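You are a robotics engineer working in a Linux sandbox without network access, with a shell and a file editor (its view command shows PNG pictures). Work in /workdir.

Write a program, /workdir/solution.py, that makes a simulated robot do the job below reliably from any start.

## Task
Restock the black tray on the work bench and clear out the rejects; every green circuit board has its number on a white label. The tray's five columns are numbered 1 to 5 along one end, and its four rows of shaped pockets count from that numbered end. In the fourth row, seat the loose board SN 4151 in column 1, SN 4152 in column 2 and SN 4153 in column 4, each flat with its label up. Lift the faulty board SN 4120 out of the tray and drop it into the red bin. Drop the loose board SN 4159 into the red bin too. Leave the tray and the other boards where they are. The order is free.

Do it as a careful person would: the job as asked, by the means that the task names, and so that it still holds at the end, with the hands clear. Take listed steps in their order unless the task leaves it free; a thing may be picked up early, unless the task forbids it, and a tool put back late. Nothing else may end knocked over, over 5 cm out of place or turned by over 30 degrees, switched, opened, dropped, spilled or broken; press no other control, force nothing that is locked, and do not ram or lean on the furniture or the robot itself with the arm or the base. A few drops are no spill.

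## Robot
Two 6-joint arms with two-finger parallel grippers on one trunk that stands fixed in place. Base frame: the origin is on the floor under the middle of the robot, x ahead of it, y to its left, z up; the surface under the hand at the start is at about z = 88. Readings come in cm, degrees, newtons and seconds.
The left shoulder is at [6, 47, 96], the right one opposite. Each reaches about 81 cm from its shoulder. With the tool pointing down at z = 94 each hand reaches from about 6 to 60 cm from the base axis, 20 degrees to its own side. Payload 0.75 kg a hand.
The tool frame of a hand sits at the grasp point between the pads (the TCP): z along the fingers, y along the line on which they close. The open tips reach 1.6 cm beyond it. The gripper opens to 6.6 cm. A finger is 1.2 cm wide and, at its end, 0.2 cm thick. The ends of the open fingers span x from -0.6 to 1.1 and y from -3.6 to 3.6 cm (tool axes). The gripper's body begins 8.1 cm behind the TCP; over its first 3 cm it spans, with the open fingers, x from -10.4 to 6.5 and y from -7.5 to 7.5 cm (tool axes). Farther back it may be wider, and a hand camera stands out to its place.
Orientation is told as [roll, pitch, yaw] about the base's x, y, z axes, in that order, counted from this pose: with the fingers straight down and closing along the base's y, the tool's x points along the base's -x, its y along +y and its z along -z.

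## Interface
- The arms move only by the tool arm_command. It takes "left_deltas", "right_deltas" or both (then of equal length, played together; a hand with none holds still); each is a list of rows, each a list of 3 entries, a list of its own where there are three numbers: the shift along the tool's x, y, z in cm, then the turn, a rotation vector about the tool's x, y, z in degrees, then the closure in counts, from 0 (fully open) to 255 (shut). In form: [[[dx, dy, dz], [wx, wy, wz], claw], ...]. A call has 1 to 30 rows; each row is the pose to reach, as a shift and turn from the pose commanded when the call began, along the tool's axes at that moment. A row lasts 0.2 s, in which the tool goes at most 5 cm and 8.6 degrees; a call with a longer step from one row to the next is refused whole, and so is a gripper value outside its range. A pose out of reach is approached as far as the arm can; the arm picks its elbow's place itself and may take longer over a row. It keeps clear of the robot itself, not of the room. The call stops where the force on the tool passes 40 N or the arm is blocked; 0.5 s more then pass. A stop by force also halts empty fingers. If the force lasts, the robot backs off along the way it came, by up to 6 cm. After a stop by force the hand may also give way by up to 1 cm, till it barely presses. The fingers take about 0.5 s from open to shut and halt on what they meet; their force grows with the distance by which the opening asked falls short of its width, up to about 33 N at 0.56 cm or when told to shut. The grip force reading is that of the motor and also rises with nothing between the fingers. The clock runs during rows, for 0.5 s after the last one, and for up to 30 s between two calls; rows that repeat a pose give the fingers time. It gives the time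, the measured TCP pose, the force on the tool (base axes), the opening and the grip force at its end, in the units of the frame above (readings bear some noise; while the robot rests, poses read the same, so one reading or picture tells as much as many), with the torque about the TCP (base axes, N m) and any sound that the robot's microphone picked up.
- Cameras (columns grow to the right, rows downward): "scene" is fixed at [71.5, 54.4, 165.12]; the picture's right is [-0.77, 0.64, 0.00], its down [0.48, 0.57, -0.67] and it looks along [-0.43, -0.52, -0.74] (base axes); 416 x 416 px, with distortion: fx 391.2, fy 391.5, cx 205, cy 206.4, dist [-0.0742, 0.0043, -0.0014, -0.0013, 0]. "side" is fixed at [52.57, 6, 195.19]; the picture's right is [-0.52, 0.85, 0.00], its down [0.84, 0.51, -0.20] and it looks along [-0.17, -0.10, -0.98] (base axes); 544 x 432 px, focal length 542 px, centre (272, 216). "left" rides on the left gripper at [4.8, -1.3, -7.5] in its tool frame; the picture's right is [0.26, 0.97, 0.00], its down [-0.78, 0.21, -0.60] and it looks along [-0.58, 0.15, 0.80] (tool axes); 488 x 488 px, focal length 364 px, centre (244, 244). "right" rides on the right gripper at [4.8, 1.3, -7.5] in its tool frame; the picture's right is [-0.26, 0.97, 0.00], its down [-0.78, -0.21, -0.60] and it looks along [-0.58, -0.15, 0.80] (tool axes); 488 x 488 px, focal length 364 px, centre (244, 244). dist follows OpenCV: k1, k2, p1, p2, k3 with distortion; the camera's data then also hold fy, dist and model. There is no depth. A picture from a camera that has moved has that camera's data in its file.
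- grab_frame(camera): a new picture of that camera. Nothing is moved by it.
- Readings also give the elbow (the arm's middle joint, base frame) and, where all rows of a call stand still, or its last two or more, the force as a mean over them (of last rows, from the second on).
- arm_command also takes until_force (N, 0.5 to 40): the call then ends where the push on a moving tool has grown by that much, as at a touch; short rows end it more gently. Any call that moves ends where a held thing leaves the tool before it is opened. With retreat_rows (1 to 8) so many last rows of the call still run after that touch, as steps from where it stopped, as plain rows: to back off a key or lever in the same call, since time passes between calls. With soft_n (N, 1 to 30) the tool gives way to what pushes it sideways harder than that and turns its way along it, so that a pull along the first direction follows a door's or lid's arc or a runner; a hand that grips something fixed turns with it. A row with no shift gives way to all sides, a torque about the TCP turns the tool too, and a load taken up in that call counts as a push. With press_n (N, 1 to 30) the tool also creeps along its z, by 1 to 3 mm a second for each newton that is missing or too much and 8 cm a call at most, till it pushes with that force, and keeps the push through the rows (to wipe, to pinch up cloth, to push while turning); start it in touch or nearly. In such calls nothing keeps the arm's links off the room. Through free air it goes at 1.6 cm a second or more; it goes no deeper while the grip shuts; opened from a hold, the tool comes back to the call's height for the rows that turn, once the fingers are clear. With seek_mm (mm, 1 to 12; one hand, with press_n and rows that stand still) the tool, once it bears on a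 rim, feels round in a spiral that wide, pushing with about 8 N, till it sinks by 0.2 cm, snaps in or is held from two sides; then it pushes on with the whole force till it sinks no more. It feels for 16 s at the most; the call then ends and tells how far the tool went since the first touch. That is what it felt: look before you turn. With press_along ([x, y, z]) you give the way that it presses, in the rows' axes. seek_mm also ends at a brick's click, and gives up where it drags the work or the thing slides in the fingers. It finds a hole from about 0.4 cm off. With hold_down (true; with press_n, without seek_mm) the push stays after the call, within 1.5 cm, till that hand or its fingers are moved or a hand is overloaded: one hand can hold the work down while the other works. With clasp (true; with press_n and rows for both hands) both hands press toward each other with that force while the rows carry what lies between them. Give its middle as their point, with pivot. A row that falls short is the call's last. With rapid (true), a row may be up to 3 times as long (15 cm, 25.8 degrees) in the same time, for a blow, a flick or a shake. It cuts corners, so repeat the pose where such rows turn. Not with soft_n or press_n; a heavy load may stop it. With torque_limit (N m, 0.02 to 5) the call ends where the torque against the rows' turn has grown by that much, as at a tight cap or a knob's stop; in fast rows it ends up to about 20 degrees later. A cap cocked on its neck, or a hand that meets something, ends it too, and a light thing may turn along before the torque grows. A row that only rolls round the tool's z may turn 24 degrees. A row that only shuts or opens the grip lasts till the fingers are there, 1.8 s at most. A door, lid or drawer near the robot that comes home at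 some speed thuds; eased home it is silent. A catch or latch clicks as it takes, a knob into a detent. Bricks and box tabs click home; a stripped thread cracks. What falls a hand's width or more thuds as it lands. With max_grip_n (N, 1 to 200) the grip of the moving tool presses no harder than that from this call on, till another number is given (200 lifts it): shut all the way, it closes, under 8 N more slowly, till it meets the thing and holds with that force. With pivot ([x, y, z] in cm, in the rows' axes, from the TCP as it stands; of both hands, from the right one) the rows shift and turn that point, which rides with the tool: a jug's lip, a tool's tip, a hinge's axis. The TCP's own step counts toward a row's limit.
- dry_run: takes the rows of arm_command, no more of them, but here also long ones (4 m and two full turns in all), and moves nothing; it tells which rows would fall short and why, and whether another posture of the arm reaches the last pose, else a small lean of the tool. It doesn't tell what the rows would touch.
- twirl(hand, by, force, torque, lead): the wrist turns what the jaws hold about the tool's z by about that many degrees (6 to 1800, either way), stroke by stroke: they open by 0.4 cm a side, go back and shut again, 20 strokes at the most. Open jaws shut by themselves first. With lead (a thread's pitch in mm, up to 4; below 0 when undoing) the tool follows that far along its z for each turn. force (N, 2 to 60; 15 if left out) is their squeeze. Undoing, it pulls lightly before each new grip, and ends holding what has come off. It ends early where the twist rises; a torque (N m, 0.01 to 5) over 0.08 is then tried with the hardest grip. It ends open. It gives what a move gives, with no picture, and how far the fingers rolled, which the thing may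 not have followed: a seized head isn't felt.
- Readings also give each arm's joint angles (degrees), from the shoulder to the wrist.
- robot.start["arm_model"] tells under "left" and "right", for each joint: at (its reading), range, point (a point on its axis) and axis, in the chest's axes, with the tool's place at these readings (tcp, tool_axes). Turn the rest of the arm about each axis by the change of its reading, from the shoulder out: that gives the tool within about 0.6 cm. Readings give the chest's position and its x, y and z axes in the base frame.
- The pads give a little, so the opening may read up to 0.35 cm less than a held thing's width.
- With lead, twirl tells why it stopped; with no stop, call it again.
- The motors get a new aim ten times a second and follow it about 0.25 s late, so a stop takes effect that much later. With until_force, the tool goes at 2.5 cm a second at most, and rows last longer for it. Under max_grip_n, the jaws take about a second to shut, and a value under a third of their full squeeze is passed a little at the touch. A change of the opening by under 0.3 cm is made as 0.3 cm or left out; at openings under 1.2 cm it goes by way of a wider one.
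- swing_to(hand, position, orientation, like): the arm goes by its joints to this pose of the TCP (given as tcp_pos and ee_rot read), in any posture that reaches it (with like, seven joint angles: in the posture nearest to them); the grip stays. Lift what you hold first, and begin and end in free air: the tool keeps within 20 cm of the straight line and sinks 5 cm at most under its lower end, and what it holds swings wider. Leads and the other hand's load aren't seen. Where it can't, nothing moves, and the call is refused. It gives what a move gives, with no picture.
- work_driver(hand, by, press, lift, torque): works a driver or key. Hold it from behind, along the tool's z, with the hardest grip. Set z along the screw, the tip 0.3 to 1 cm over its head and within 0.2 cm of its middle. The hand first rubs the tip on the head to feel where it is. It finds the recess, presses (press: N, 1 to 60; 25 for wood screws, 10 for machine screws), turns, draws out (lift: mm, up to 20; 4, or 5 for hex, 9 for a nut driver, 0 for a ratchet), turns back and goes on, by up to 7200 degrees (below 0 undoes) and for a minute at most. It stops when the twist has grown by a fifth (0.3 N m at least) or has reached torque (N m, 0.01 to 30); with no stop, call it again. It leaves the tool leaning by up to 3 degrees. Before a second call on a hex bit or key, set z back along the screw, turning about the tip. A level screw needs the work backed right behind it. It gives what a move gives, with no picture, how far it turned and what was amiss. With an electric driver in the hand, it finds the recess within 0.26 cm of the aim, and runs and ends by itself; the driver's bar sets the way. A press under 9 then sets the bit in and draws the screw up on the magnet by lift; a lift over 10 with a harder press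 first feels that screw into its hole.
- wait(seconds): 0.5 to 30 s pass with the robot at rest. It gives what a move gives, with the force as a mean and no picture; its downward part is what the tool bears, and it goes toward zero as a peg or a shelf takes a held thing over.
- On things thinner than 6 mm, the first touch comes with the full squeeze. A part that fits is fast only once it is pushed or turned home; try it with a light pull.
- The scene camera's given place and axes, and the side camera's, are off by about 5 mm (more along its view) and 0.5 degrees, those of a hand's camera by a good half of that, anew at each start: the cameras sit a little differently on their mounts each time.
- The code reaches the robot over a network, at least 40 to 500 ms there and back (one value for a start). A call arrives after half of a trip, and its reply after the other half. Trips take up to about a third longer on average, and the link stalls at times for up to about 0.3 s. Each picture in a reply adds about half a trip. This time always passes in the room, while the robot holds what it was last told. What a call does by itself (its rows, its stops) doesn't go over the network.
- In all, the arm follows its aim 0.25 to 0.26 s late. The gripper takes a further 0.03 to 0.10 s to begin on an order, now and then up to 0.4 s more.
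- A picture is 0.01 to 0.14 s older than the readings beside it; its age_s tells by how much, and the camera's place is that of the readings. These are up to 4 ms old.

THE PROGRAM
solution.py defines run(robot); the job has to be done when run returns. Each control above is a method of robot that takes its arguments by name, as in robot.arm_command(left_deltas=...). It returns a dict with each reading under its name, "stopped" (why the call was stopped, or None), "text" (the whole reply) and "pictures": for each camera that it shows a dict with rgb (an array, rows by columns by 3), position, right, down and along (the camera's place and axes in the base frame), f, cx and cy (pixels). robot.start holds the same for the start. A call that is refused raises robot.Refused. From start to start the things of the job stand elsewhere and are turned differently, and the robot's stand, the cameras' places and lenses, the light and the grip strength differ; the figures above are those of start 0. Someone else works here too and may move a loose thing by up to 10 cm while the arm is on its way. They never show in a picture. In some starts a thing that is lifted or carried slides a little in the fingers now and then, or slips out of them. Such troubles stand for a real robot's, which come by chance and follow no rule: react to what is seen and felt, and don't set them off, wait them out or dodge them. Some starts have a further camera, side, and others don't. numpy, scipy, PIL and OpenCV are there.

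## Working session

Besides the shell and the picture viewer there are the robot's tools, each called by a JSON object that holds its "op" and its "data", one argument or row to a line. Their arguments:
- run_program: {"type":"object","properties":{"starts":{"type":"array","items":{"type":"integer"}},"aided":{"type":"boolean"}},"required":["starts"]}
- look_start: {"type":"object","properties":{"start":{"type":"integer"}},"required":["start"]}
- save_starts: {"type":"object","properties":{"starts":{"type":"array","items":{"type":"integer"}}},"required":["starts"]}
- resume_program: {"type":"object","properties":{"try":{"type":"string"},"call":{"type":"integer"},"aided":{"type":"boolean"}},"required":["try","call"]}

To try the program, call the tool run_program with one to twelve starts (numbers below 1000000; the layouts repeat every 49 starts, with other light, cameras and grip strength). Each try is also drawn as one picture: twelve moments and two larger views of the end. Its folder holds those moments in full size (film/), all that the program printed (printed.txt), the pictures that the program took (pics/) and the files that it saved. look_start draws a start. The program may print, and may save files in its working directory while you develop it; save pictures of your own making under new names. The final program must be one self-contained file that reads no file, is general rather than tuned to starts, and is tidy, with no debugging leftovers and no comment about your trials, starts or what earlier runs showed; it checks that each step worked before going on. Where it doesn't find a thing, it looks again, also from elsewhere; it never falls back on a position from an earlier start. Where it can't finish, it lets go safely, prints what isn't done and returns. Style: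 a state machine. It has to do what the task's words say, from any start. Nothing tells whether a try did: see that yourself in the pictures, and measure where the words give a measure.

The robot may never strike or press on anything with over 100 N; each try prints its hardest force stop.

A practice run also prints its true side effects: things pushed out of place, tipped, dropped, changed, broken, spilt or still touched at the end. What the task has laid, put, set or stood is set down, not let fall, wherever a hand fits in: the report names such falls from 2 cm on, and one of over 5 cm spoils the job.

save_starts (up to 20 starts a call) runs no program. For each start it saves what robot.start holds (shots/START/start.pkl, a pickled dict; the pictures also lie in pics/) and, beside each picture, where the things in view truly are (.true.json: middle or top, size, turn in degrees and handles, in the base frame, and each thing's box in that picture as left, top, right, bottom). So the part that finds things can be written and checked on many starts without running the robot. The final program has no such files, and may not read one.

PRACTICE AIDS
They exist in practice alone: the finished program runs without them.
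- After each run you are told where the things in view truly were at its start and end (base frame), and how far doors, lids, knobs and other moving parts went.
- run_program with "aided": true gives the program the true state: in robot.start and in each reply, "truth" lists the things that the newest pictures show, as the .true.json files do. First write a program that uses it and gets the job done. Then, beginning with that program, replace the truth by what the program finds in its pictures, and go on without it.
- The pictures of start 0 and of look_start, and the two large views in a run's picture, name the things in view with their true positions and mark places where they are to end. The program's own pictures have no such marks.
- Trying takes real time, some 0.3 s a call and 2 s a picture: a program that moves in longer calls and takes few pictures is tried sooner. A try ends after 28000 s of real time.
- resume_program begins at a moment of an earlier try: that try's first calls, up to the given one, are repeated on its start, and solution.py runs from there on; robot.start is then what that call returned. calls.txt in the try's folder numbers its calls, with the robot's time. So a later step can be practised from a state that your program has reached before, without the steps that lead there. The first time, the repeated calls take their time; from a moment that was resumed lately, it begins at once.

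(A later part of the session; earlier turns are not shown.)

{"op": "run_program", "data": {
  "starts": [0,5,6,10],
  "aided": true
}}

```text
start 0: the program ran to its end; ended at 568 s after 268 calls; force stops 0; side effects: none; picture: runs/007_start0/film.png
truly, at the start (base frame, cm): circuit board middle [47.9, -28.1, 88.7], turned 88.0 degrees; bench tray pocket D1 top [32.6, -15.1, 91.1], turned 90.0 degrees; circuit board middle [40.4, -39.2, 88.7], turned 119.0 degrees; bench tray pocket D2 top [32.6, -7.8, 91.2], turned 90.0 degrees; circuit board middle [42.0, 25.6, 88.7], turned 90.0 degrees; bench tray pocket D4 top [32.6, 6.9, 91.3], turned 90.0 degrees; circuit board middle [32.6, 14.3, 92.0], turned 90.0 degrees; rework bin middle [29.5, 30.6, 91.0], turned -90.0 degrees; circuit board middle [42.0, 34.6, 88.7], turned 90.0 degrees; circuit board middle [32.6, -0.4, 91.9], turned 89.0 degrees; circuit board middle [43.9, -7.8, 91.9], turned 90.0 degrees; circuit board middle [43.8, 14.2, 92.0], turned 90.0 degrees; circuit board middle [43.8, 6.9, 92.0], turned 90.0 degrees; bench tray middle [50.0, -0.4, 91.9], turned 90.0 degrees; tester power switch middle [54.7, 26.0, 96.6], turned to 0.0 degrees (shut 0.0, open 90.0); circuit board middle [55.0, 14.2, 92.0], turned 90.0 degrees
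truly, at the end (base frame, cm): circuit board middle [32.2, -15.2, 91.8], turned 90.0 degrees; bench tray pocket D1 top [32.1, -15.2, 91.1], turned 90.0 degrees; circuit board middle [32.1, -7.8, 91.9], turned 90.0 degrees; bench tray pocket D2 top [32.0, -7.9, 91.2], turned 90.0 degrees; circuit board middle [32.0, 6.8, 92.0], turned 90.0 degrees; bench tray pocket D4 top [31.9, 6.8, 91.3], turned 90.0 degrees; circuit board middle [29.5, 31.0, 89.1], turned -178.0 degrees; rework bin middle [29.5, 30.6, 91.0], turned -90.0 degrees; circuit board middle [42.0, 34.6, 88.7], turned 90.0 degrees; white near button middle [29.4, -53.0, 90.4], slid to -0.0 (shut 0.0, open 0.4); drive switch middle [39.5, -53.5, 90.9], turned to 0.0 degrees (shut 0.0, open 90.0); green start button middle [54.5, 44.0, 96.1], slid to -0.0 (shut 0.0, open 0.4); black far button middle [29.4, -58.0, 90.4], slid to -0.0 (shut 0.0, open 0.4); clamp switch middle [39.5, -61.0, 90.9], turned to 0.0 degrees (shut 0.0, open 90.0); tester power switch middle [54.7, 26.0, 96.6], turned to 0.0 degrees (shut 0.0, open 90.0); red stop button middle [30.5, -69.5, 91.8], slid to 0.0 (shut 0.0, open 0.7)
truly, parts that move: tester power switch turns from 0 (shut) to 90 (open) degrees: 0 at the start, 0 to 0 on the way, 0 at the end; green start button slides from 0 (shut) to 4 (open) mm: -0 at the start, -0 to -0 on the way, -0 at the end; white near button slides from 0 (shut) to 4 (open) mm: -0 at the start, -0 to -0 on the way, -0 at the end; drive switch turns from 0 (shut) to 90 (open) degrees: 0 at the start, 0 to 0 on the way, 0 at the end; black far button slides from 0 (shut) to 4 (open) mm: -0 at the start, -0 to -0 on the way, -0 at the end; clamp switch turns from 0 (shut) to 90 (open) degrees: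 0 at the start, 0 to 0 on the way, 0 at the end; red stop button slides from 0 (shut) to 7 (open) mm: 0 at the start, 0 to 0 on the way, 0 at the end
Setback in calibrate: the right camera saw too little of the tray
Setback in approach: no grip suits both the board and its destination
Setback in approach: no grip suits both the board and its destination
Setback in approach: no grip suits both the board and its destination
Setback in approach: no grip suits both the board and its destination
Setback in approach: no grip suits both the board and its destination
Setback in approach: no grip suits both the board and its destination
Setback in approach: no grip suits both the board and its destination
Not done: SN 4159 into the bin
pics 85 calls 268 sim 568 real 738

start 5: the program ran to its end; ended at 575 s after 289 calls; force stops 0; side effects: none; picture: runs/007_start5/film.png
truly, at the start (base frame, cm): circuit board middle [47.1, -28.5, 88.7], turned -36.0 degrees; bench tray pocket D1 top [32.6, -14.9, 91.1], turned 90.0 degrees; circuit board middle [29.0, -35.2, 88.7], turned -105.0 degrees; bench tray pocket D2 top [32.6, -7.6, 91.2], turned 90.0 degrees; circuit board middle [42.0, 26.1, 88.7], turned 90.0 degrees; bench tray pocket D4 top [32.6, 7.1, 91.3], turned 90.0 degrees; circuit board middle [32.6, 14.6, 92.0], turned 90.0 degrees; rework bin middle [28.8, 31.7, 91.0], turned -101.0 degrees; circuit board middle [42.0, 35.1, 88.7], turned 90.0 degrees; circuit board middle [32.6, -0.1, 91.9], turned 89.0 degrees; circuit board middle [43.8, 14.6, 92.0], turned 90.0 degrees; circuit board middle [43.8, -7.4, 91.9], turned 90.0 degrees; circuit board middle [43.8, 7.2, 92.0], turned 90.0 degrees; tester power switch middle [54.7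, 26.0, 96.6], turned to 0.0 degrees (shut 0.0, open 90.0); circuit board middle [55.0, 14.5, 92.0], turned 90.0 degrees; bench tray middle [50.0, -0.3, 91.9], turned 90.0 degrees
truly, at the end (base frame, cm): circuit board middle [32.5, -14.9, 91.8], turned 90.0 degrees; bench tray pocket D1 top [32.2, -15.0, 91.1], turned 90.0 degrees; circuit board middle [32.2, -7.5, 91.9], turned 90.0 degrees; bench tray pocket D2 top [32.2, -7.6, 91.2], turned 90.0 degrees; circuit board middle [32.4, 7.1, 92.0], turned 89.0 degrees; bench tray pocket D4 top [32.2, 7.1, 91.3], turned 90.0 degrees; circuit board middle [29.4, 32.6, 90.2], turned 171.0 degrees; rework bin middle [28.8, 31.7, 91.0], turned -101.0 degrees; circuit board middle [29.0, 31.4, 89.1], turned -8.0 degrees; white near button middle [29.4, -53.0, 90.4], slid to -0.0 (shut 0.0, open 0.4); drive switch middle [39.5, -53.5, 90.9], turned to 0.0 degrees (shut 0.0, open 90.0); black far button middle [29.4, -58.0, 90.4], slid to -0.0 (shut 0.0, open 0.4); green start button middle [54.5, 44.0, 96.1], slid to -0.0 (shut 0.0, open 0.4); clamp switch middle [39.5, -61.0, 90.9], turned to 0.0 degrees (shut 0.0, open 90.0); tester power switch middle [54.7, 26.0, 96.6], turned to 0.0 degrees (shut 0.0, open 90.0); circuit board middle [43.5, 14.5, 92.0], turned 90.0 degrees
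truly, parts that move: tester power switch turns from 0 (shut) to 90 (open) degrees: 0 at the start, 0 to 0 on the way, 0 at the end; green start button slides from 0 (shut) to 4 (open) mm: -0 at the start, -0 to -0 on the way, -0 at the end; white near button slides from 0 (shut) to 4 (open) mm: -0 at the start, -0 to -0 on the way, -0 at the end; drive switch turns from 0 (shut) to 90 (open) degrees: 0 at the start, 0 to 0 on the way, 0 at the end; black far button slides from 0 (shut) to 4 (open) mm: -0 at the start, -0 to -0 on the way, -0 at the end; clamp switch turns from 0 (shut) to 90 (open) degrees: 0 at the start, 0 to 0 on the way, 0 at the end; red stop button slides from 0 (shut) to 7 (open) mm: 0 at the start, 0 to 0 on the way, 0 at the end
Setback in calibrate: the right camera saw too little of the tray
The job is done.
pics 85 calls 289 sim 574 real 746

start 6: the program ran to its end; ended at 582 s after 324 calls; force stops 0; side effects: low board c3 tipped; picture: runs/007_start6/film.png
truly, at the start (base frame, cm): circuit board middle [52.2, -28.3, 88.7], turned -93.0 degrees; bench tray pocket D1 top [51.2, -16.7, 91.1], turned 90.0 degrees; circuit board middle [62.2, -38.3, 88.7], turned 98.0 degrees; bench tray pocket D2 top [51.2, -9.4, 91.1], turned 90.0 degrees; circuit board middle [60.6, 24.0, 88.7], turned 90.0 degrees; bench tray pocket D4 top [51.2, 5.3, 91.1], turned 90.0 degrees; circuit board middle [51.2, 12.7, 91.8], turned 90.0 degrees; rework bin middle [44.3, 30.0, 91.0], turned 111.0 degrees; circuit board middle [60.6, 33.0, 88.7], turned 90.0 degrees; red stop button middle [45.5, -64.5, 91.8], slid to 0.0 (shut 0.0, open 0.7); black far button middle [44.4, -53.0, 90.4], slid to -0.0 (shut 0.0, open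 0.4); white near button middle [44.4, -48.0, 90.4], slid to -0.0 (shut 0.0, open 0.4); circuit board middle [51.2, -2.0, 91.8], turned 90.0 degrees; clamp switch middle [54.5, -56.0, 90.9], turned to 0.0 degrees (shut 0.0, open 90.0); circuit board middle [62.4, 12.7, 91.8], turned 90.0 degrees; circuit board middle [62.4, 5.3, 91.8], turned 90.0 degrees
truly, at the end (base frame, cm): circuit board middle [59.2, -21.9, 96.2], turned 84.0 degrees; bench tray pocket D1 top [51.2, -16.7, 91.1], turned 90.0 degrees; circuit board middle [51.4, -9.2, 91.8], turned 90.0 degrees; bench tray pocket D2 top [51.2, -9.4, 91.1], turned 90.0 degrees; circuit board middle [60.9, 15.1, 94.3], turned 73.0 degrees; bench tray pocket D4 top [51.2, 5.3, 91.1], turned 90.0 degrees; circuit board middle [44.4, 29.0, 90.2], turned 22.0 degrees; rework bin middle [44.3, 30.0, 91.0], turned 111.0 degrees; circuit board middle [44.3, 29.0, 89.1], turned 22.0 degrees; white near button middle [44.4, -48.0, 90.4], slid to -0.0 (shut 0.0, open 0.4); black far button middle [44.4, -53.0, 90.4], slid to -0.0 (shut 0.0, open 0.4); drive switch middle [54.5, -48.5, 90.9], turned to 0.0 degrees (shut 0.0, open 90.0); red stop button middle [45.5, -64.5, 91.8], slid to 0.0 (shut 0.0, open 0.7); clamp switch middle [54.5, -56.0, 90.9], turned to 0.0 degrees (shut 0.0, open 90.0); green start button middle [69.5, 49.0, 96.1], slid to -0.0 (shut 0.0, open 0.4); tester power switch middle [69.7, 31.0, 96.6], turned to 0.0 degrees (shut 0.0, open 90.0)
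truly, parts that move: red stop button slides from 0 (shut) to 7 (open) mm: 0 at the start, 0 to 0 on the way, 0 at the end; black far button slides from 0 (shut) to 4 (open) mm: -0 at the start, -0 to -0 on the way, -0 at the end; white near button slides from 0 (shut) to 4 (open) mm: -0 at the start, -0 to -0 on the way, -0 at the end; clamp switch turns from 0 (shut) to 90 (open) degrees: 0 at the start, 0 to 0 on the way, 0 at the end; drive switch turns from 0 (shut) to 90 (open) degrees: 0 at the start, 0 to 0 on the way, 0 at the end; green start button slides from 0 (shut) to 4 (open) mm: -0 at the start, -0 to -0 on the way, -0 at the end; tester power switch turns from 0 (shut) to 90 (open) degrees: 0 at the start, 0 to 0 on the way, 0 at the end; red air valve turns from 0 (shut) to 90 (open) degrees: 0 at the start, 0 to 0 on the way, 0 at the end
Setback in carry_to_pocket: the pocket is not in sight
Setback in carry_to_pocket: the pocket is not in sight
Setback in carry_to_pocket: the pocket is not in sight
Setback in carry_to_pocket: the right arm was stopped: stopped in row 6 (right hand): the held thing left the tool; the commanded pose is now the measured one
Setback in carry_to_pocket: the right arm was stopped: stopped in row 19 (right hand): the held thing left the tool; the commanded pose is now the measured one
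Setback in approach: no grip suits both the board and its destination
Setback in approach: no grip suits both the board and its destination
Setback in approach: no grip suits both the board and its destination
Setback in carry_to_pocket: the left arm was stopped: stopped in row 9 (left hand): the held thing left the tool; the commanded pose is now the measured one
Setback in approach: no grip suits both the board and its destination
Setback in approach: no grip suits both the board and its destination
Setback in approach: no grip suits both the board and its destination
Setback in approach: no grip suits both the board and its destination
Setback in approach: no grip suits both the board and its destination
Setback in approach: no grip suits both the board and its destination
Not done: SN 4151 into row 4, column 1; SN 4153 into row 4, column 4
pics 109 calls 324 sim 582 real 1000

start 10: the program ran to its end; ended at 2620 s after 780 calls; force stops 0; side effects: none; picture: runs/007_start10/film.png
truly, at the start (base frame, cm): circuit board middle [48.6, -41.0, 88.7], turned -91.0 degrees; bench tray pocket D1 top [37.6, -29.9, 91.1], turned 90.0 degrees; circuit board middle [50.8, -49.7, 88.7], turned -85.0 degrees; bench tray pocket D2 top [37.6, -22.6, 91.1], turned 90.0 degrees; circuit board middle [47.0, 10.8, 88.7], turned 90.0 degrees; bench tray pocket D4 top [37.6, -7.9, 91.1], turned 90.0 degrees; circuit board middle [37.6, -0.5, 91.8], turned 90.0 degrees; rework bin middle [34.5, 15.8, 91.0], turned -90.0 degrees; circuit board middle [47.0, 19.8, 88.7], turned 90.0 degrees; circuit board middle [37.6, -15.2, 91.8], turned 90.0 degrees; circuit board middle [48.8, -22.6, 91.8], turned 90.0 degrees; green start button middle [59.5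, 39.0, 96.1], slid to -0.0 (shut 0.0, open 0.4); circuit board middle [48.8, -7.8, 91.8], turned 90.0 degrees; circuit board middle [60.0, -29.9, 91.8], turned 89.0 degrees; bench tray middle [55.0, -15.2, 91.7], turned 90.0 degrees; circuit board middle [60.0, -15.2, 91.8], turned 90.0 degrees
truly, at the end (base frame, cm): circuit board middle [48.6, -41.0, 88.7], turned -91.0 degrees; bench tray pocket D1 top [37.6, -29.9, 91.1], turned 90.0 degrees; circuit board middle [50.8, -49.7, 88.7], turned -85.0 degrees; bench tray pocket D2 top [37.6, -22.6, 91.1], turned 90.0 degrees; circuit board middle [47.0, 10.8, 88.7], turned 90.0 degrees; bench tray pocket D4 top [37.6, -7.9, 91.1], turned 90.0 degrees; circuit board middle [37.6, -0.5, 91.8], turned 90.0 degrees; rework bin middle [34.5, 15.8, 91.0], turned -90.0 degrees; circuit board middle [47.0, 19.8, 88.7], turned 90.0 degrees; white near button middle [34.4, -58.0, 90.4], slid to -0.0 (shut 0.0, open 0.4); drive switch middle [44.5, -58.5, 90.9], turned to 0.0 degrees (shut 0.0, open 90.0); black far button middle [34.4, -63.0, 90.4], slid to -0.0 (shut 0.0, open 0.4); green start button middle [59.5, 39.0, 96.1], slid to -0.0 (shut 0.0, open 0.4); circuit board middle [48.8, -22.6, 91.8], turned 90.0 degrees; clamp switch middle [44.5, -66.0, 90.9], turned to 0.0 degrees (shut 0.0, open 90.0); circuit board middle [37.6, -15.2, 91.8], turned 90.0 degrees
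truly, parts that move: green start button slides from 0 (shut) to 4 (open) mm: -0 at the start, -0 to -0 on the way, -0 at the end; white near button slides from 0 (shut) to 4 (open) mm: -0 at the start, -0 to -0 on the way, -0 at the end; drive switch turns from 0 (shut) to 90 (open) degrees: 0 at the start, 0 to 0 on the way, 0 at the end; black far button slides from 0 (shut) to 4 (open) mm: -0 at the start, -0 to -0 on the way, -0 at the end; clamp switch turns from 0 (shut) to 90 (open) degrees: 0 at the start, 0 to 0 on the way, 0 at the end; tester power switch turns from 0 (shut) to 90 (open) degrees: 0 at the start, 0 to 0 on the way, 0 at the end
Setback in calibrate: the left camera saw too little of the tray
Setback in calibrate: the left camera saw too little of the tray
Setback in calibrate: the left camera saw too little of the tray
Setback in calibrate: the left camera saw too little of the tray
Setback in calibrate: the left camera saw too little of the tray
Setback in calibrate: the left camera saw too little of the tray
Setback in calibrate: the left camera saw too little of the tray
Setback in calibrate: the left camera saw too little of the tray
Setback in calibrate: the left camera saw too little of the tray
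Setback in calibrate: the left camera saw too little of the tray
Setback in calibrate: the left camera saw too little of the tray
Setback in calibrate: the left camera saw too little of the tray
Setback in calibrate: the left camera saw too little of the tray
Setback in calibrate: the left camera saw too little of the tray
Setback in calibrate: the left camera saw too little of the tray
Setback in calibrate: the left camera saw too little of the tray
Setback in calibrate: the left camera saw too little of the tray
Setback in calibrate: the left camera saw too little of the tray
Setback in calibrate: the left camera saw too little of the tray
Setback in calibrate: the left camera saw too little of the tray
Setback in calibrate: the left camera saw too little of the tray
Setback in calibrate: the left camera saw too little of the tray
Setback in calibrate: the left camera saw too little of the tray
Setback in calibrate: the left camera saw too little of the tray
Setback in calibrate: the left camera saw too little of the tray
Setback in calibrate: the left camera saw too little of the tray
Setback in calibrate: the left camera saw too little of the tray
Setback in calibrate: the left camera saw too little of the tray
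Setback in calibrate: the left camera saw too little of the tray
Setback in calibrate: the left camera saw too little of the tray
Not done: SN 4151 into row 4, column 1; SN 4152 into row 4, column 2; SN 4153 into row 4, column 4; SN 4159 into the bin; SN 4120 into the bin
pics 324 calls 780 sim 2620 real 3477
```

```bash
cd /workdir && ls && ls src dev runs && wc -l src/*.py dev/*.py
```

```text
build.py
dev
mont.py
pics
runs
shots
snaps.py
solution.py
src
start0
truth.py
v
dev:
board60.png
boardtop60.png
core.py
debug.py
e1.py
e2.py
e3.py
ed.py
explib.py
face.txt
labels.pkl
mkboard.py
mkboard2.py
mkboard3.py
mkdata.py
poses0.pkl
poses1.pkl
poses2.pkl
show.py
t1.py
t10.py
t11.py
t12.py
t13.py
t14.py
t15.py
t16.py
t2.py
t3.py
t4.py
t5.py
t6.py
t7.py
t8.py
t9.py
trayviews.pkl

runs:
003_start0
004_start0
005_start0
005_start13
005_start3
006_start0
007_start0
007_start10
007_start5
007_start6

src:
00_head.py
10_geom.py
20_view.py
25_hand.py
28_label.py
30_board.py
40_tray.py
45_bin.py
50_arm.py
60_scene.py
70_job.py
    24 src/00_head.py
    85 src/10_geom.py
   107 src/20_view.py
    56 src/25_hand.py
    57 src/28_label.py
   155 src/30_board.py
    79 src/40_tray.py
    67 src/45_bin.py
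   213 src/50_arm.py
   184 src/60_scene.py
   416 src/70_job.py
    34 dev/core.py
    98 dev/debug.py
    20 dev/e1.py
    29 dev/e2.py
    33 dev/e3.py
     4 dev/ed.py
    39 dev/explib.py
    34 dev/mkboard.py
    47 dev/mkboard2.py
    22 dev/mkboard3.py
    12 dev/mkdata.py
    22 dev/show.py
    12 dev/t1.py
    18 dev/t10.py
    10 dev/t11.py
    24 dev/t12.py
    23 dev/t13.py
    20 dev/t14.py
    12 dev/t15.py
    13 dev/t16.py
    37 dev/t2.py
    17 dev/t3.py
    19 dev/t4.py
    22 dev/t5.py
    11 dev/t6.py
    26 dev/t7.py
    56 dev/t8.py
    11 dev/t9.py
  2168 total
```

```bash
cd /workdir && cat src/00_head.py src/10_geom.py src/20_view.py src/25_hand.py
```

```text
"""Restocks the tray with three circuit boards and drops two rejects into the red bin.

The hand cameras find everything. The tray's pockets also serve to calibrate the arms' joints. Boards are held by their
connector, and each one is steered into its pocket with pictures that show the board and the pocket's rim together.
"""
import base64
import itertools
import math
from collections import namedtuple

import cv2
import numpy as np
from scipy.optimize import least_squares
from scipy.spatial.transform import Rotation

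BIN = 'bin'
# Each board's number, whether it begins in the tray, and where it belongs: a pocket (row, column) or the bin.
ORDERS = [(4151, False, (4, 1)), (4152, False, (4, 2)), (4153, False, (4, 4)), (4159, False, BIN), (4120, True, BIN)]
BENCH = 88.0


class Setback(Exception):
    """A step didn't work."""

# ---------------------------------------------------------------- geometry (cm, degrees)

def pose(R=None, p=(0, 0, 0)):
    T = np.eye(4)
    T[:3, :3] = np.eye(3) if R is None else R
    T[:3, 3] = p
    return T


def inv(T):
    return pose(T[:3, :3].T, -T[:3, :3].T @ T[:3, 3])


def apply(T, points):
    return np.asarray(points, float) @ T[:3, :3].T + T[:3, 3]


def turn(vector):
    """Rotation matrix of a rotation vector in degrees."""
    return cv2.Rodrigues(np.radians(np.asarray(vector, float)))[0]


def turn_vector(R):
    return Rotation.from_matrix(R[:3, :3]).as_rotvec(degrees=True)


def twist(v):
    """Pose of a small motion: three shifts, three turns in radians."""
    return pose(cv2.Rodrigues(np.asarray(v[3:6], float))[0], v[:3])


def flat(x, y, z, yaw):
    return pose(turn((0, 0, yaw)), (x, y, z))


def raised(T, height):
    return pose(T[:3, :3], T[:3, 3] + (0, 0, height))


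def between(A, B, share):
    return pose(A[:3, :3] @ turn(share * turn_vector(A[:3, :3].T @ B[:3, :3])), A[:3, 3] + share * (B[:3, 3] - A[:3, 3]))


def rotation_of(axes):
    """The rotation whose x, y and z axes are these rounded rows."""
    u, _, v = np.linalg.svd(np.array(axes, float).T)
    return u @ v


def yaw_of(T):
    return math.degrees(math.atan2(T[1, 0], T[0, 0]))


def tilt_of(T):
    return math.degrees(math.acos(np.clip(T[2, 2], -1, 1)))


def wrap(angle):
    return (angle + 180) % 360 - 180


def gap(A, B):
    """Distance and angle between two poses."""
    return np.linalg.norm(A[:3, 3] - B[:3, 3]), np.linalg.norm(turn_vector(A[:3, :3].T @ B[:3, :3]))


def box_corners(x0, x1, y0, y1, z0, z1):
    return np.array([(x, y, z) for x in (x0, x1) for y in (y0, y1) for z in (z0, z1)], float)


def box_distance(points, x0, x1, y0, y1, z0, z1):
    """The least distance of these points from a box; below zero inside it."""
    out = np.maximum(np.array([x0, y0, z0]) - points, points - np.array([x1, y1, z1]))
    return float((np.linalg.norm(np.maximum(out, 0), axis=1) + np.minimum(out.max(axis=1), 0)).min())


def blur(image, sigma):
    return cv2.GaussianBlur(image, (0, 0), sigma) if sigma > 0.3 else image


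def fill_hull(mask, pixels, value):
    pixels = np.clip(np.asarray(pixels), -1e4, 1e4)
    cv2.fillConvexPoly(mask, cv2.convexHull(np.round(pixels * 16).astype(np.int32)), value, shift=4)


# ---------------------------------------------------------------- pictures

class View:
    """One picture, without distortion. `camera` is its pose in the base frame, as far as it is known."""

    def __init__(self, picture):
        self.K = np.array([[picture['f'], 0, picture['cx'] - 0.5],
                           [0, picture.get('fy', picture['f']), picture['cy'] - 0.5], [0, 0, 1.0]])
        rgb = np.ascontiguousarray(picture['rgb'])
        if picture.get('dist') is not None:
            rgb = cv2.undistort(rgb, self.K, np.asarray(picture['dist'], float))
        self.rgb = rgb.astype(np.float32)
        self.size = rgb.shape[1], rgb.shape[0]
        axes = np.array([picture['right'], picture['down'], picture['along']], float).T
        self.camera = pose(Rotation.from_matrix(axes).as_matrix(), picture['position'])
        self.clear = np.ones(rgb.shape[:2], np.uint8)
        self.features = features(self.rgb)

    def pixels(self, points):
        """Pixels of points that are given in the camera's frame."""
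        q = np.asarray(points) @ self.K.T
        return q[..., :2] / np.maximum(q[..., 2:], 0.05)

    def inside(self, pixels, border=0):
        return np.all((pixels >= border) & (pixels <= np.array(self.size) - 1 - border), axis=-1)

    def on_level(self, pixels, z):
        """Where the rays through these pixels meet the height z."""
        rays = np.c_[pixels, np.ones(len(pixels))] @ (self.camera[:3, :3] @ np.linalg.inv(self.K)).T
        return self.camera[:3, 3] + rays * ((z - self.camera[2, 3]) / np.minimum(rays[:, 2], -1e-3))[:, None]

    def rectify(self, image, T, grid, mode=cv2.INTER_LINEAR):
        """Resamples a picture on a grid in the plane z = 0 of the pose T (camera frame)."""
        H = self.K @ T[:3, [0, 1, 3]] @ grid.to_plane
        return cv2.warpPerspective(image, H, grid.size, flags=mode | cv2.WARP_INVERSE_MAP)


class Grid:
    """Samples of a plane: rows run along its x, columns along its y."""

    def __init__(self, x0, x1, y0, y1, per_cm):
        self.per_cm = per_cm
        self.size = round((y1 - y0) * per_cm), round((x1 - x0) * per_cm)
        step = 1 / per_cm
        self.to_plane = np.array([[0, step, x0 + step / 2], [step, 0, y0 + step / 2], [0, 0, 1]])
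        self.y, self.x = np.meshgrid(y0 + step * (np.arange(self.size[0]) + 0.5),
                                     x0 + step * (np.arange(self.size[1]) + 0.5))

    def pixels(self, points):
        return (np.asarray(points)[:, 1::-1] - self.to_plane[1::-1, 2]) * self.per_cm


def features(rgb):
    """Two channels that depend little on the light: log brightness and greenness."""
    r, g, b = cv2.split(rgb)
    total = r + g + b
    return cv2.merge([np.log(total / 3 + 12), np.clip((g - (r + 3 * b) / 4) / (total + 90), 0, 0.12)])


def find_edges(view, image, T, points, tangents, reach):
    """Looks, across each model edge, for the step from dark (left of the tangent) to bright.

    Gives the pixels found, the edges' normals in the picture and the heights of the steps."""
    at = view.pixels(apply(T, points))
    along = view.pixels(apply(T, points + 0.02 * tangents)) - at
    along /= np.linalg.norm(along, axis=1, keepdims=True) + 1e-9
    normals = np.c_[-along[:, 1], along[:, 0]]
    steps = np.arange(-reach - 3, reach + 4)
    line = at[:, None] + steps[:, None] * normals[:, None]
    profile = np.mean([cv2.remap(image, (line + k * along[:, None]).astype(np.float32), None, cv2.INTER_LINEAR)
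                       for k in (-1.5, 0, 1.5)], axis=0)
    rise = (profile[:, 3:-1] + 0.5 * profile[:, 4:] - profile[:, 1:-3] - 0.5 * profile[:, :-4]) / 1.5
    nearness = 1 - 0.5 * (steps[3:-3] / reach) ** 2
    k = np.argmax(np.minimum(rise[:, 1:-1], 0.35 + 0.1 * rise[:, 1:-1]) * nearness, axis=1) + 1
    before, peak, after = (rise[np.arange(len(k)), k + d] for d in (-1, 0, 1))
    offset = steps[k + 2] + np.clip(0.5 * (before - after) / np.minimum(before - 2 * peak + after, -1e-6), -1, 1)
    return at + offset[:, None] * normals, normals, peak * (peak >= np.maximum(before, after))


def fit_edges(view, image, T, points, tangents, reaches, prior, shown):
    """Refines the pose T (camera frame) of an edge model; `shown` tells which of its points can be seen.

    Gives the pose, the points that were looked for, those that were found, and the pose's information matrix."""
    looked = found = np.zeros(len(points), bool)
    A = np.zeros((6, 6))
    for reach in reaches:
        looked = shown(T)
        found = np.zeros(len(points), bool)
        if looked.sum() < 12:
            break
        model = points[looked]
        target, normals, step = find_edges(view, image, T, model, tangents[looked], reach)
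        for scale in (reach, 0.5 * reach, 0.3 * reach):
            P = apply(T, model)
            at = view.pixels(P)
            error = np.sum((target - at) * normals, axis=1)
            weight = np.clip(step / 0.25, 0, 1) * np.clip(1 - (error / max(scale, 1.2)) ** 2, 0, 1) ** 2
            d = (normals @ view.K[:2] - np.outer(np.sum(normals * at, axis=1), [0, 0, 1])) / P[:, 2:] @ T[:3, :3]
            J = np.c_[d, np.cross(model, d)]
            A = (J.T * weight) @ J / max(scale / 2, 1) ** 2
            off = inv(T) @ prior[0]
            b = J.T @ (weight * error) / max(scale / 2, 1) ** 2 + prior[1] @ np.r_[off[:3, 3], np.radians(turn_vector(off))]
            T = T @ twist(np.linalg.solve(A + prior[1], b))
        found[looked] = (step > 0.1) & (np.abs(error) < 1.2)
    return T, looked, found, A


# ---------------------------------------------------------------- the hand (tool frame)

FULL_OPENING = 6.6
TIP = np.array([0.37, 0, 1.66])
WRIST = np.array([0, 0, -20.0])
# Sections of a finger: z, its span in x, and its span in y counted from half the opening.
FINGER = [(1.66, -0.2, 0.95, 0.0, 0.15), (-2.2, -1.4, 2.1, 0.28, 2.1), (-4.6, -2.2, 3.3, 0.4, 2.7),
          (-6.0, -2.3, 2.8, 0.4, 2.7)]
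# Faces of the gripper's body that look toward the fingertips: spans in x and y, and z.
BODY_FACES = [(-2.7, 2.7, -7.5, 7.5, -8.0), (3.0, 6.5, -3.0, 3.0, -6.5), (-10.4, -4.0, -4.5, 4.5, -9.5)]
BODY = np.array([(x, y, z) for x0, x1, y0, y1, z in BODY_FACES
                 for x in np.linspace(x0, x1, 5) for y in np.linspace(y0, y1, 11)])
MOUNTS = {'left': pose(turn((-31.164, -23.989, 72.442)), (4.82, -1.29, -7.45)),
          'right': pose(turn((-25.691, -33.379, 100.8)), (4.82, 1.29, -7.45))}


def downward(pitch, yaw):
    """Orientation of a tool that points down; with a pitch above zero its camera looks more steeply."""
    return turn((0, 0, yaw)) @ turn((0, pitch, 0)) @ np.diag([-1.0, 1, -1])


def finger_corners(opening, side):
    return np.array([(x, side * (opening / 2 + y), z) for z, x0, x1, y0, y1 in FINGER for x in (x0, x1) for y in (y0, y1)])


def hand_points(opening):
    """Points on the edges of the fingers and on the gripper's body."""
    fingers = [finger_corners(opening, side) for side in (-1, 1)]
    return np.vstack([BODY] + [c[:-4] + u * (c[4:] - c[:-4]) for c in fingers for u in np.linspace(0, 1, 7)])


def hide_fingers(view, mount, opening):
    """Marks the fingers in a hand camera's picture; `mount` is the camera's pose in the tool frame."""
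    for side in (-1, 1):
        corners = finger_corners(opening, side)
        for k in range(0, len(corners) - 4, 4):
            fill_hull(view.clear, view.pixels(apply(inv(mount), corners[k:k + 8])), 0)
    view.clear = cv2.erode(view.clear, np.ones((9, 9), np.uint8))


def fit_mount(views, mount):
    """The camera's pose on the hand, from the outline of the open fingers; None if that isn't clear."""
    weights = [np.exp(4 * (blur(view.features[..., 0], 12) - 5)) for view in views]
    backlit = sum(w * view.features[..., 0] for w, view in zip(weights, views)) / sum(weights)
    points, tangents = [], []
    for side in (-1, 1):
        back, front = np.array([(-0.15, side * 3.32, 1.66), (0.9, side * 3.32, 1.66)])
        flank = (0.78, side * 0.84, -3) if side * mount[1, 3] > 0 else (0.89, side * 0.22, -3)
        for a, b in ((back + (-0.89, side * 0.22, -3), back), (back, front), (front, front + flank)):
            points += [a + u * (b - a) for u in np.linspace(0.12, 0.88, 12)]
            tangents += [side * (a - b) / np.linalg.norm(a - b)] * 12
    prior = inv(mount), np.diag([1 / 0.2 ** 2] * 3 + [1 / 0.004 ** 2] * 3)
    T, _, found, _ = fit_edges(views[0], backlit, inv(mount), np.array(points), np.array(tangents), (18, 9, 4, 3), prior,
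                               lambda T: np.ones(len(points), bool))
    return inv(T) if found.reshape(6, 12).mean(axis=1).min() > 0.6 else None
```

```bash
cd /workdir && cat src/30_board.py src/40_tray.py
```

```text
# ---------------------------------------------------------------- the circuit board
# Board frame: origin in the middle of the top face, x from the connector to the label, z up.

BOARD_OUTLINE = np.array([(-4.6, -2.9), (4.6, -2.9), (4.6, 2.9), (-1.4, 2.9), (-1.4, 1.0), (-4.6, 1.0)])
BOARD_THICKNESS = 0.16
BOARD_BOX = box_corners(-4.6, 4.6, -2.9, 2.9, -BOARD_THICKNESS, 1.2)
CONNECTOR = (-4.27, -2.56, -2.7, 0.87, 0, 1.2)
TALL_PARTS = [CONNECTOR, (-2.56, -1.95, -2.4, 0.5, 0, 0.7), (1.3, 2.3, -2.4, -1.4, 0, 1.0), (2.9, 3.9, -2.2, -1.2, 0, 1.0)]
LOW_PARTS = [(-0.85, -0.35, -2.05, -0.85, 0, 0.25), (-1.35, -0.6, -0.3, 0.25, 0, 0.3), (-0.92, -0.05, 1.42, 2.52, 0, 0.35),
             (0.65, 1.72, -0.25, 0.8, 0, 0.15), (0.92, 1.52, 1.47, 2.28, 0, 0.35), (1.98, 2.88, 1.76, 2.23, 0, 0.35),
             (2.43, 2.82, -0.82, -0.05, 0, 0.2)]
FACE_GRID = Grid(-5.1, 5.1, -3.4, 3.4, 15)
COARSE = [(5.0, 24, 4, 12), (2.5, 14, 3, 10)]     # stages of alignment: blur, window, stride, rounds
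FINE = [(1.3, 8, 2, 8), (0.6, 5, 1, 8)]

Sighting = namedtuple('Sighting', 'pose match share')


class BoardFinder:
    """Finds boards in a picture by laying the picture of a board's top face over it."""

    def __init__(self):
        face = cv2.imdecode(np.frombuffer(base64.b64decode(BOARD_FACE), np.uint8), cv2.IMREAD_COLOR)
        self.face = features(face[..., ::-1].astype(np.float32))
        body = np.zeros(self.face.shape[:2], np.uint8)
        cv2.fillPoly(body, [np.round(FACE_GRID.pixels(BOARD_OUTLINE) * 16).astype(np.int32)], 1, shift=4)
        self.body = cv2.erode(body, np.ones((3, 3), np.uint8))
        self.kernels = [(yaw, self.kernel(yaw)) for yaw in range(0, 360, 15)]

    def kernel(self, yaw):
        """Matched filter for a turned board, at 3 samples a cm; a perfect match gives about 1."""
        grid = Grid(-6.5, 6.5, -6.5, 6.5, 3)
        H = np.linalg.inv(FACE_GRID.to_plane) @ flat(0, 0, 0, -yaw)[:3, :3] @ grid.to_plane
        face, body = (cv2.warpPerspective(blur(a, 3), H, grid.size, flags=cv2.INTER_LINEAR | cv2.WARP_INVERSE_MAP)
                      for a in (self.face, self.body.astype(np.float32)))
        around = cv2.dilate(body, np.ones((5, 5)))
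        dark = (face[..., 0] - (face[..., 0] * body).sum() / body.sum()) * (body > 0.9)
        dark -= dark.sum() * body / body.sum()
        green = (face[..., 1] - 0.8 * (face[..., 1] * around).sum() / around.sum()) * around
        return cv2.merge([0.5 * dark / (dark ** 2).sum(), 0.5 * green / (green * face[..., 1]).sum()])

    def usable(self, view, T, fine):
        """Per channel, the samples of the face that this picture shows undisturbed."""
        eye = inv(T)[:3, 3]
        seen = view.rectify(view.clear, T, FACE_GRID, cv2.INTER_NEAREST)
        level = np.ones_like(seen)
        for part in TALL_PARTS + LOW_PARTS if fine else TALL_PARTS[2:]:
            c = box_corners(*part)
            fill_hull(level, FACE_GRID.pixels(c + (c - eye) * c[:, 2:] / (eye[2] - c[:, 2:])), 0)
        if fine:
            inner = seen * cv2.erode(level, np.ones((2, 2), np.uint8)) * self.body
            return cv2.merge([inner, inner]).astype(np.float32)
        return cv2.merge([seen * level * self.body * (FACE_GRID.x > -2.0).astype(np.uint8), seen * level]).astype(np.float32)

    @staticmethod
    def contrast(image, mask, sigma, window, stride):
        """Band-passed copy of an image with the same contrast everywhere; only masked samples count."""
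        def shrink(a):
            return blur(a, sigma)[::stride, ::stride]

        def mean(a):
            return blur(a * weight, window / stride) / (blur(weight, window / stride) + 1e-4)
        weight = shrink(mask)
        band = shrink(image * mask) / (weight + 1e-4)
        band -= mean(band)
        return band / np.sqrt(mean(band ** 2) + np.float32([0.03, 0.006]) ** 2), weight

    def align(self, view, T, stages, prior=None):
        """Refines a board's pose T (camera frame). Gives the pose, the match (-1 to 1) and the share in view.

        `prior` is a pose and six weights that hold the result near it."""
        match = share = 0.0
        for sigma, window, stride, rounds in stages:
            eye = inv(T)[:3, 3]
            if T[2, 3] < 4 or eye[2] < max(2.5, 0.2 * np.linalg.norm(eye)):
                return T, -1.0, 0.0
            fine = stride == 1
            mask = self.usable(view, T, fine)
            share = float((view.rectify(view.clear, T, FACE_GRID, cv2.INTER_NEAREST) * self.body).sum() / self.body.sum())
            if share < 0.12:
                return T, -1.0, share
            coarseness = FACE_GRID.per_cm * T[2, 3] / view.K[0, 0]
            source = blur(view.features, 0.4 / coarseness)
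            model, weight = self.contrast(self.face, mask, math.hypot(sigma, 0.6 * coarseness), window, stride)
            use = weight > 0.6
            x, y = FACE_GRID.x[::stride, ::stride, None], FACE_GRID.y[::stride, ::stride, None]
            for _ in range(rounds):
                seen, _ = self.contrast(view.rectify(source, T, FACE_GRID), mask, sigma, window, stride)
                error = (model - seen) * use
                trust = use * np.float32([1, 0.3 if fine else 1]) / (1 + (blur(error ** 2, 1.5 + 2 / stride) / 0.6) ** 2)
                gx, gy = np.gradient((model + seen) * (0.5 * FACE_GRID.per_cm / stride), axis=(0, 1))
                eye = inv(T)[:3, 3]
                gz = (gx * (x - eye[0]) + gy * (y - eye[1])) / eye[2]
                J = np.stack([gx, gy, gz, gz * y, -gz * x, gy * x - gx * y], -1)[use]
                weighted = J * trust[use][:, None]
                A, b = weighted.T @ J + np.diag([1, 1, 1, 30, 30, 30]), weighted.T @ error[use]
                if prior is not None:
                    off = inv(T) @ prior[0]
                    A += np.diag(prior[1])
                    b += prior[1] * np.r_[off[:3, 3], np.radians(turn_vector(off))]
                step = np.linalg.solve(A, b)
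                step /= max(1, np.abs(step[:3]).max() / 1.0, np.abs(step[3:]).max() / 0.15)
                T = T @ twist(step)
                if np.abs(step[:3]).max() + 4 * np.abs(step[3:]).max() < 0.004 * stride ** 2:
                    break
            channel = use & np.array([True, not fine])
            a, b = model[channel], seen[channel]
            match = float(a @ b / (np.linalg.norm(a) * np.linalg.norm(b) + 1e-6))
        return T, match, share

    def measure(self, view, T, prior=None):
        """The board near the pose T (camera frame) as a Sighting, or None."""
        T, match, _ = self.align(view, T, COARSE, prior)
        if match < 0.45:
            return None
        return self.refine(view, T, prior)

    def refine(self, view, T, prior=None):
        T, match, share = self.align(view, T, FINE, prior)
        return Sighting(T, match, share) if match > 0.55 else None

    def guesses(self, view, z, reach=48):
        """Likely poses (base frame) of boards that lie about level at the height z, the best first."""
        x, y = view.camera[:2, 3]
        grid = Grid(x - reach, x + reach, y - reach, y + reach, 3)
        T = inv(view.camera) @ flat(0, 0, z, 0)
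        ahead = (T[2, 0] * grid.x + T[2, 1] * grid.y + T[2, 3]) > 5
        seen = view.rectify(view.clear, T, grid, cv2.INTER_NEAREST) * ahead
        top = view.rectify(blur(view.features, 40 / (view.camera[2, 3] - z)), T, grid)
        green = top[..., 1] * seen
        dark = (top[..., 0] - blur(top[..., 0] * seen, 5) / (blur(seen.astype(np.float32), 5) + 1e-3)) * seen
        best, best_yaw = np.zeros(seen.shape, np.float32), np.zeros(seen.shape)
        for yaw, kernel in self.kernels:
            score = cv2.filter2D(green, -1, kernel[..., 1]) + cv2.filter2D(dark * (blur(green, 3) > 0.015), -1, kernel[..., 0])
            best_yaw[score > best] = yaw
            best = np.maximum(best, score)
        peaks = np.argwhere((best == cv2.dilate(best, np.ones((9, 9)))) & (best > 0.12) & (blur(green, 4) > 0.015))
        peaks = sorted(map(tuple, peaks), key=lambda at: -best[at])[:24]
        return [flat(grid.x[at], grid.y[at], z, best_yaw[at]) for at in peaks]

    def search(self, view, heights):
        """All boards in a picture, as Sightings."""
        found = []
        for z in heights:
            for guess in self.guesses(view, z):
                if any(np.linalg.norm(view.pixels(s.pose[:3, 3]) - view.pixels((inv(view.camera) @ guess)[:3, 3]))
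                       < 2.5 * view.K[0, 0] / s.pose[2, 3] for s in found):
                    continue
                for yaw in (0, 180, 25, -25):
                    sighting = self.measure(view, inv(view.camera) @ guess @ flat(0, 0, 0, yaw))
                    if sighting:
                        if all(gap(sighting.pose, s.pose)[0] > 2.5 for s in found):
                            found.append(sighting)
                        break
        return found


# ---------------------------------------------------------------- the tray
# Tray frame: origin in the middle of the insert's top, x toward the numbered end, y toward column 5.

POCKETS = [(row, column) for row in range(1, 5) for column in range(1, 6)]
INSERT_HEIGHT = 4.35
SEAT_DEPTH = 1.09
TRAY_OUTER, TRAY_INNER, TRAY_RIM = (29.0, 21.0), (27.3, 19.3), 3.2
POCKET_OUTLINE = [[(-4.9, -2.6), (-4.9, -2.0)], [(-4.95, -1.87), (-5.25, -1.77), (-5.5, -1.4), (-5.55, -1.0), (-5.5, -0.6),
                  (-5.25, -0.23), (-4.95, -0.13)], [(-4.9, 0.0), (-4.9, 0.7)], [(-4.35, 1.24), (-1.8, 1.24)],
                  [(-1.68, 1.35), (-1.68, 2.6)], [(-1.1, 3.15), (4.35, 3.15)], [(4.9, 2.6), (4.9, -2.6)],
                  [(4.35, -3.15), (-4.35, -3.15)]]


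def pocket_middle(row, column):
    return np.array([16.2 - 11.2 * (row - 1), 7.35 * (column - 3), 0])


def seat(row, column):
    """Pose of a seated board in the tray's frame."""
    return pose(None, pocket_middle(row, column) - (0, 0, SEAT_DEPTH))


def pocket_edges(cells):
    """Points and tangents on the rims of these pockets."""
    points, tangents = [], []
    for line in POCKET_OUTLINE:
        line = np.c_[line, np.zeros(len(line))]
        for a, b in zip(line, line[1:]):
            n = max(1, round(np.linalg.norm(b - a) / 0.35))
            points += [a + (k + 0.5) / n * (b - a) for k in range(n)]
            tangents += [(a - b) / np.linalg.norm(b - a)] * n
    return np.vstack([points + pocket_middle(*cell) for cell in cells]), np.vstack([tangents] * len(cells))


def spread(point, shift, angle):
    """Covariance of a pose that is uncertain by `shift` cm and `angle` degrees about this point of its frame."""
    lever = np.eye(6)
    lever[:3, 3:] = np.cross(np.eye(3), point)
    return lever @ np.diag([shift ** 2] * 3 + [math.radians(angle) ** 2] * 3) @ lever.T


def fit_pockets(view, T, cells, reaches, covariance):
    """Fits pocket rims, starting from the tray's pose T (camera frame) with this covariance.

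    Gives the pose, for each pocket the number of points looked for and found, and the new covariance."""
    points, tangents = pocket_edges(cells)

    def shown(T):
        P = apply(T, points)
        at = view.pixels(P)
        ok = (P[:, 2] > 3) & view.inside(at, 6) & (np.linalg.norm(P, axis=1) < min(60, 2.6 * inv(T)[2, 3]))
        ok[ok] = view.clear[at[ok, 1].astype(int), at[ok, 0].astype(int)] > 0
        return ok
    image = view.features[..., 0] - 12 * np.maximum(view.features[..., 1] - 0.02, 0)
    prior = np.linalg.inv(covariance)
    T, looked, found, information = fit_edges(view, image, T, points, tangents, reaches, (T, prior), shown)
    return T, *(a.reshape(len(cells), -1).sum(axis=1) for a in (looked, found)), np.linalg.inv(prior + information / 4)


def find_tray(view, sightings):
    """The tray's pose (camera frame), from a board in one of its pockets and the extent of the pockets' lattice."""
    cells = [(row, column) for row in range(-3, 6) for column in range(-4, 7)]
    for sighting in sorted(sightings, key=lambda s: s.pose[2, 3] / s.share):
        T = sighting.pose @ inv(seat(1, 1))
        for span, reaches in ((0, (5, 3)), (1, (7, 4)), (2, (7, 4)), (5, (5, 3))):
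            near = [cell for cell in cells if max(abs(cell[0] - 1), abs(cell[1] - 1)) <= span]
            T, looked, found, _ = fit_pockets(view, T, near, reaches, spread(pocket_middle(1, 1), 0.5, 1))
            if found[near.index((1, 1))] < max(20, 0.5 * looked[near.index((1, 1))]):
                break
        else:
            support = dict(zip(cells, found - 0.35 * looked))
            scores = sorted(((sum(support[r - row + 1, c - column + 1] for r, c in POCKETS), row, column)
                             for row, column in POCKETS), reverse=True)
            if scores[0][0] > 100 and scores[0][0] - scores[1][0] > 25:
                return T @ seat(1, 1) @ inv(seat(*scores[0][1:]))
    return None
```

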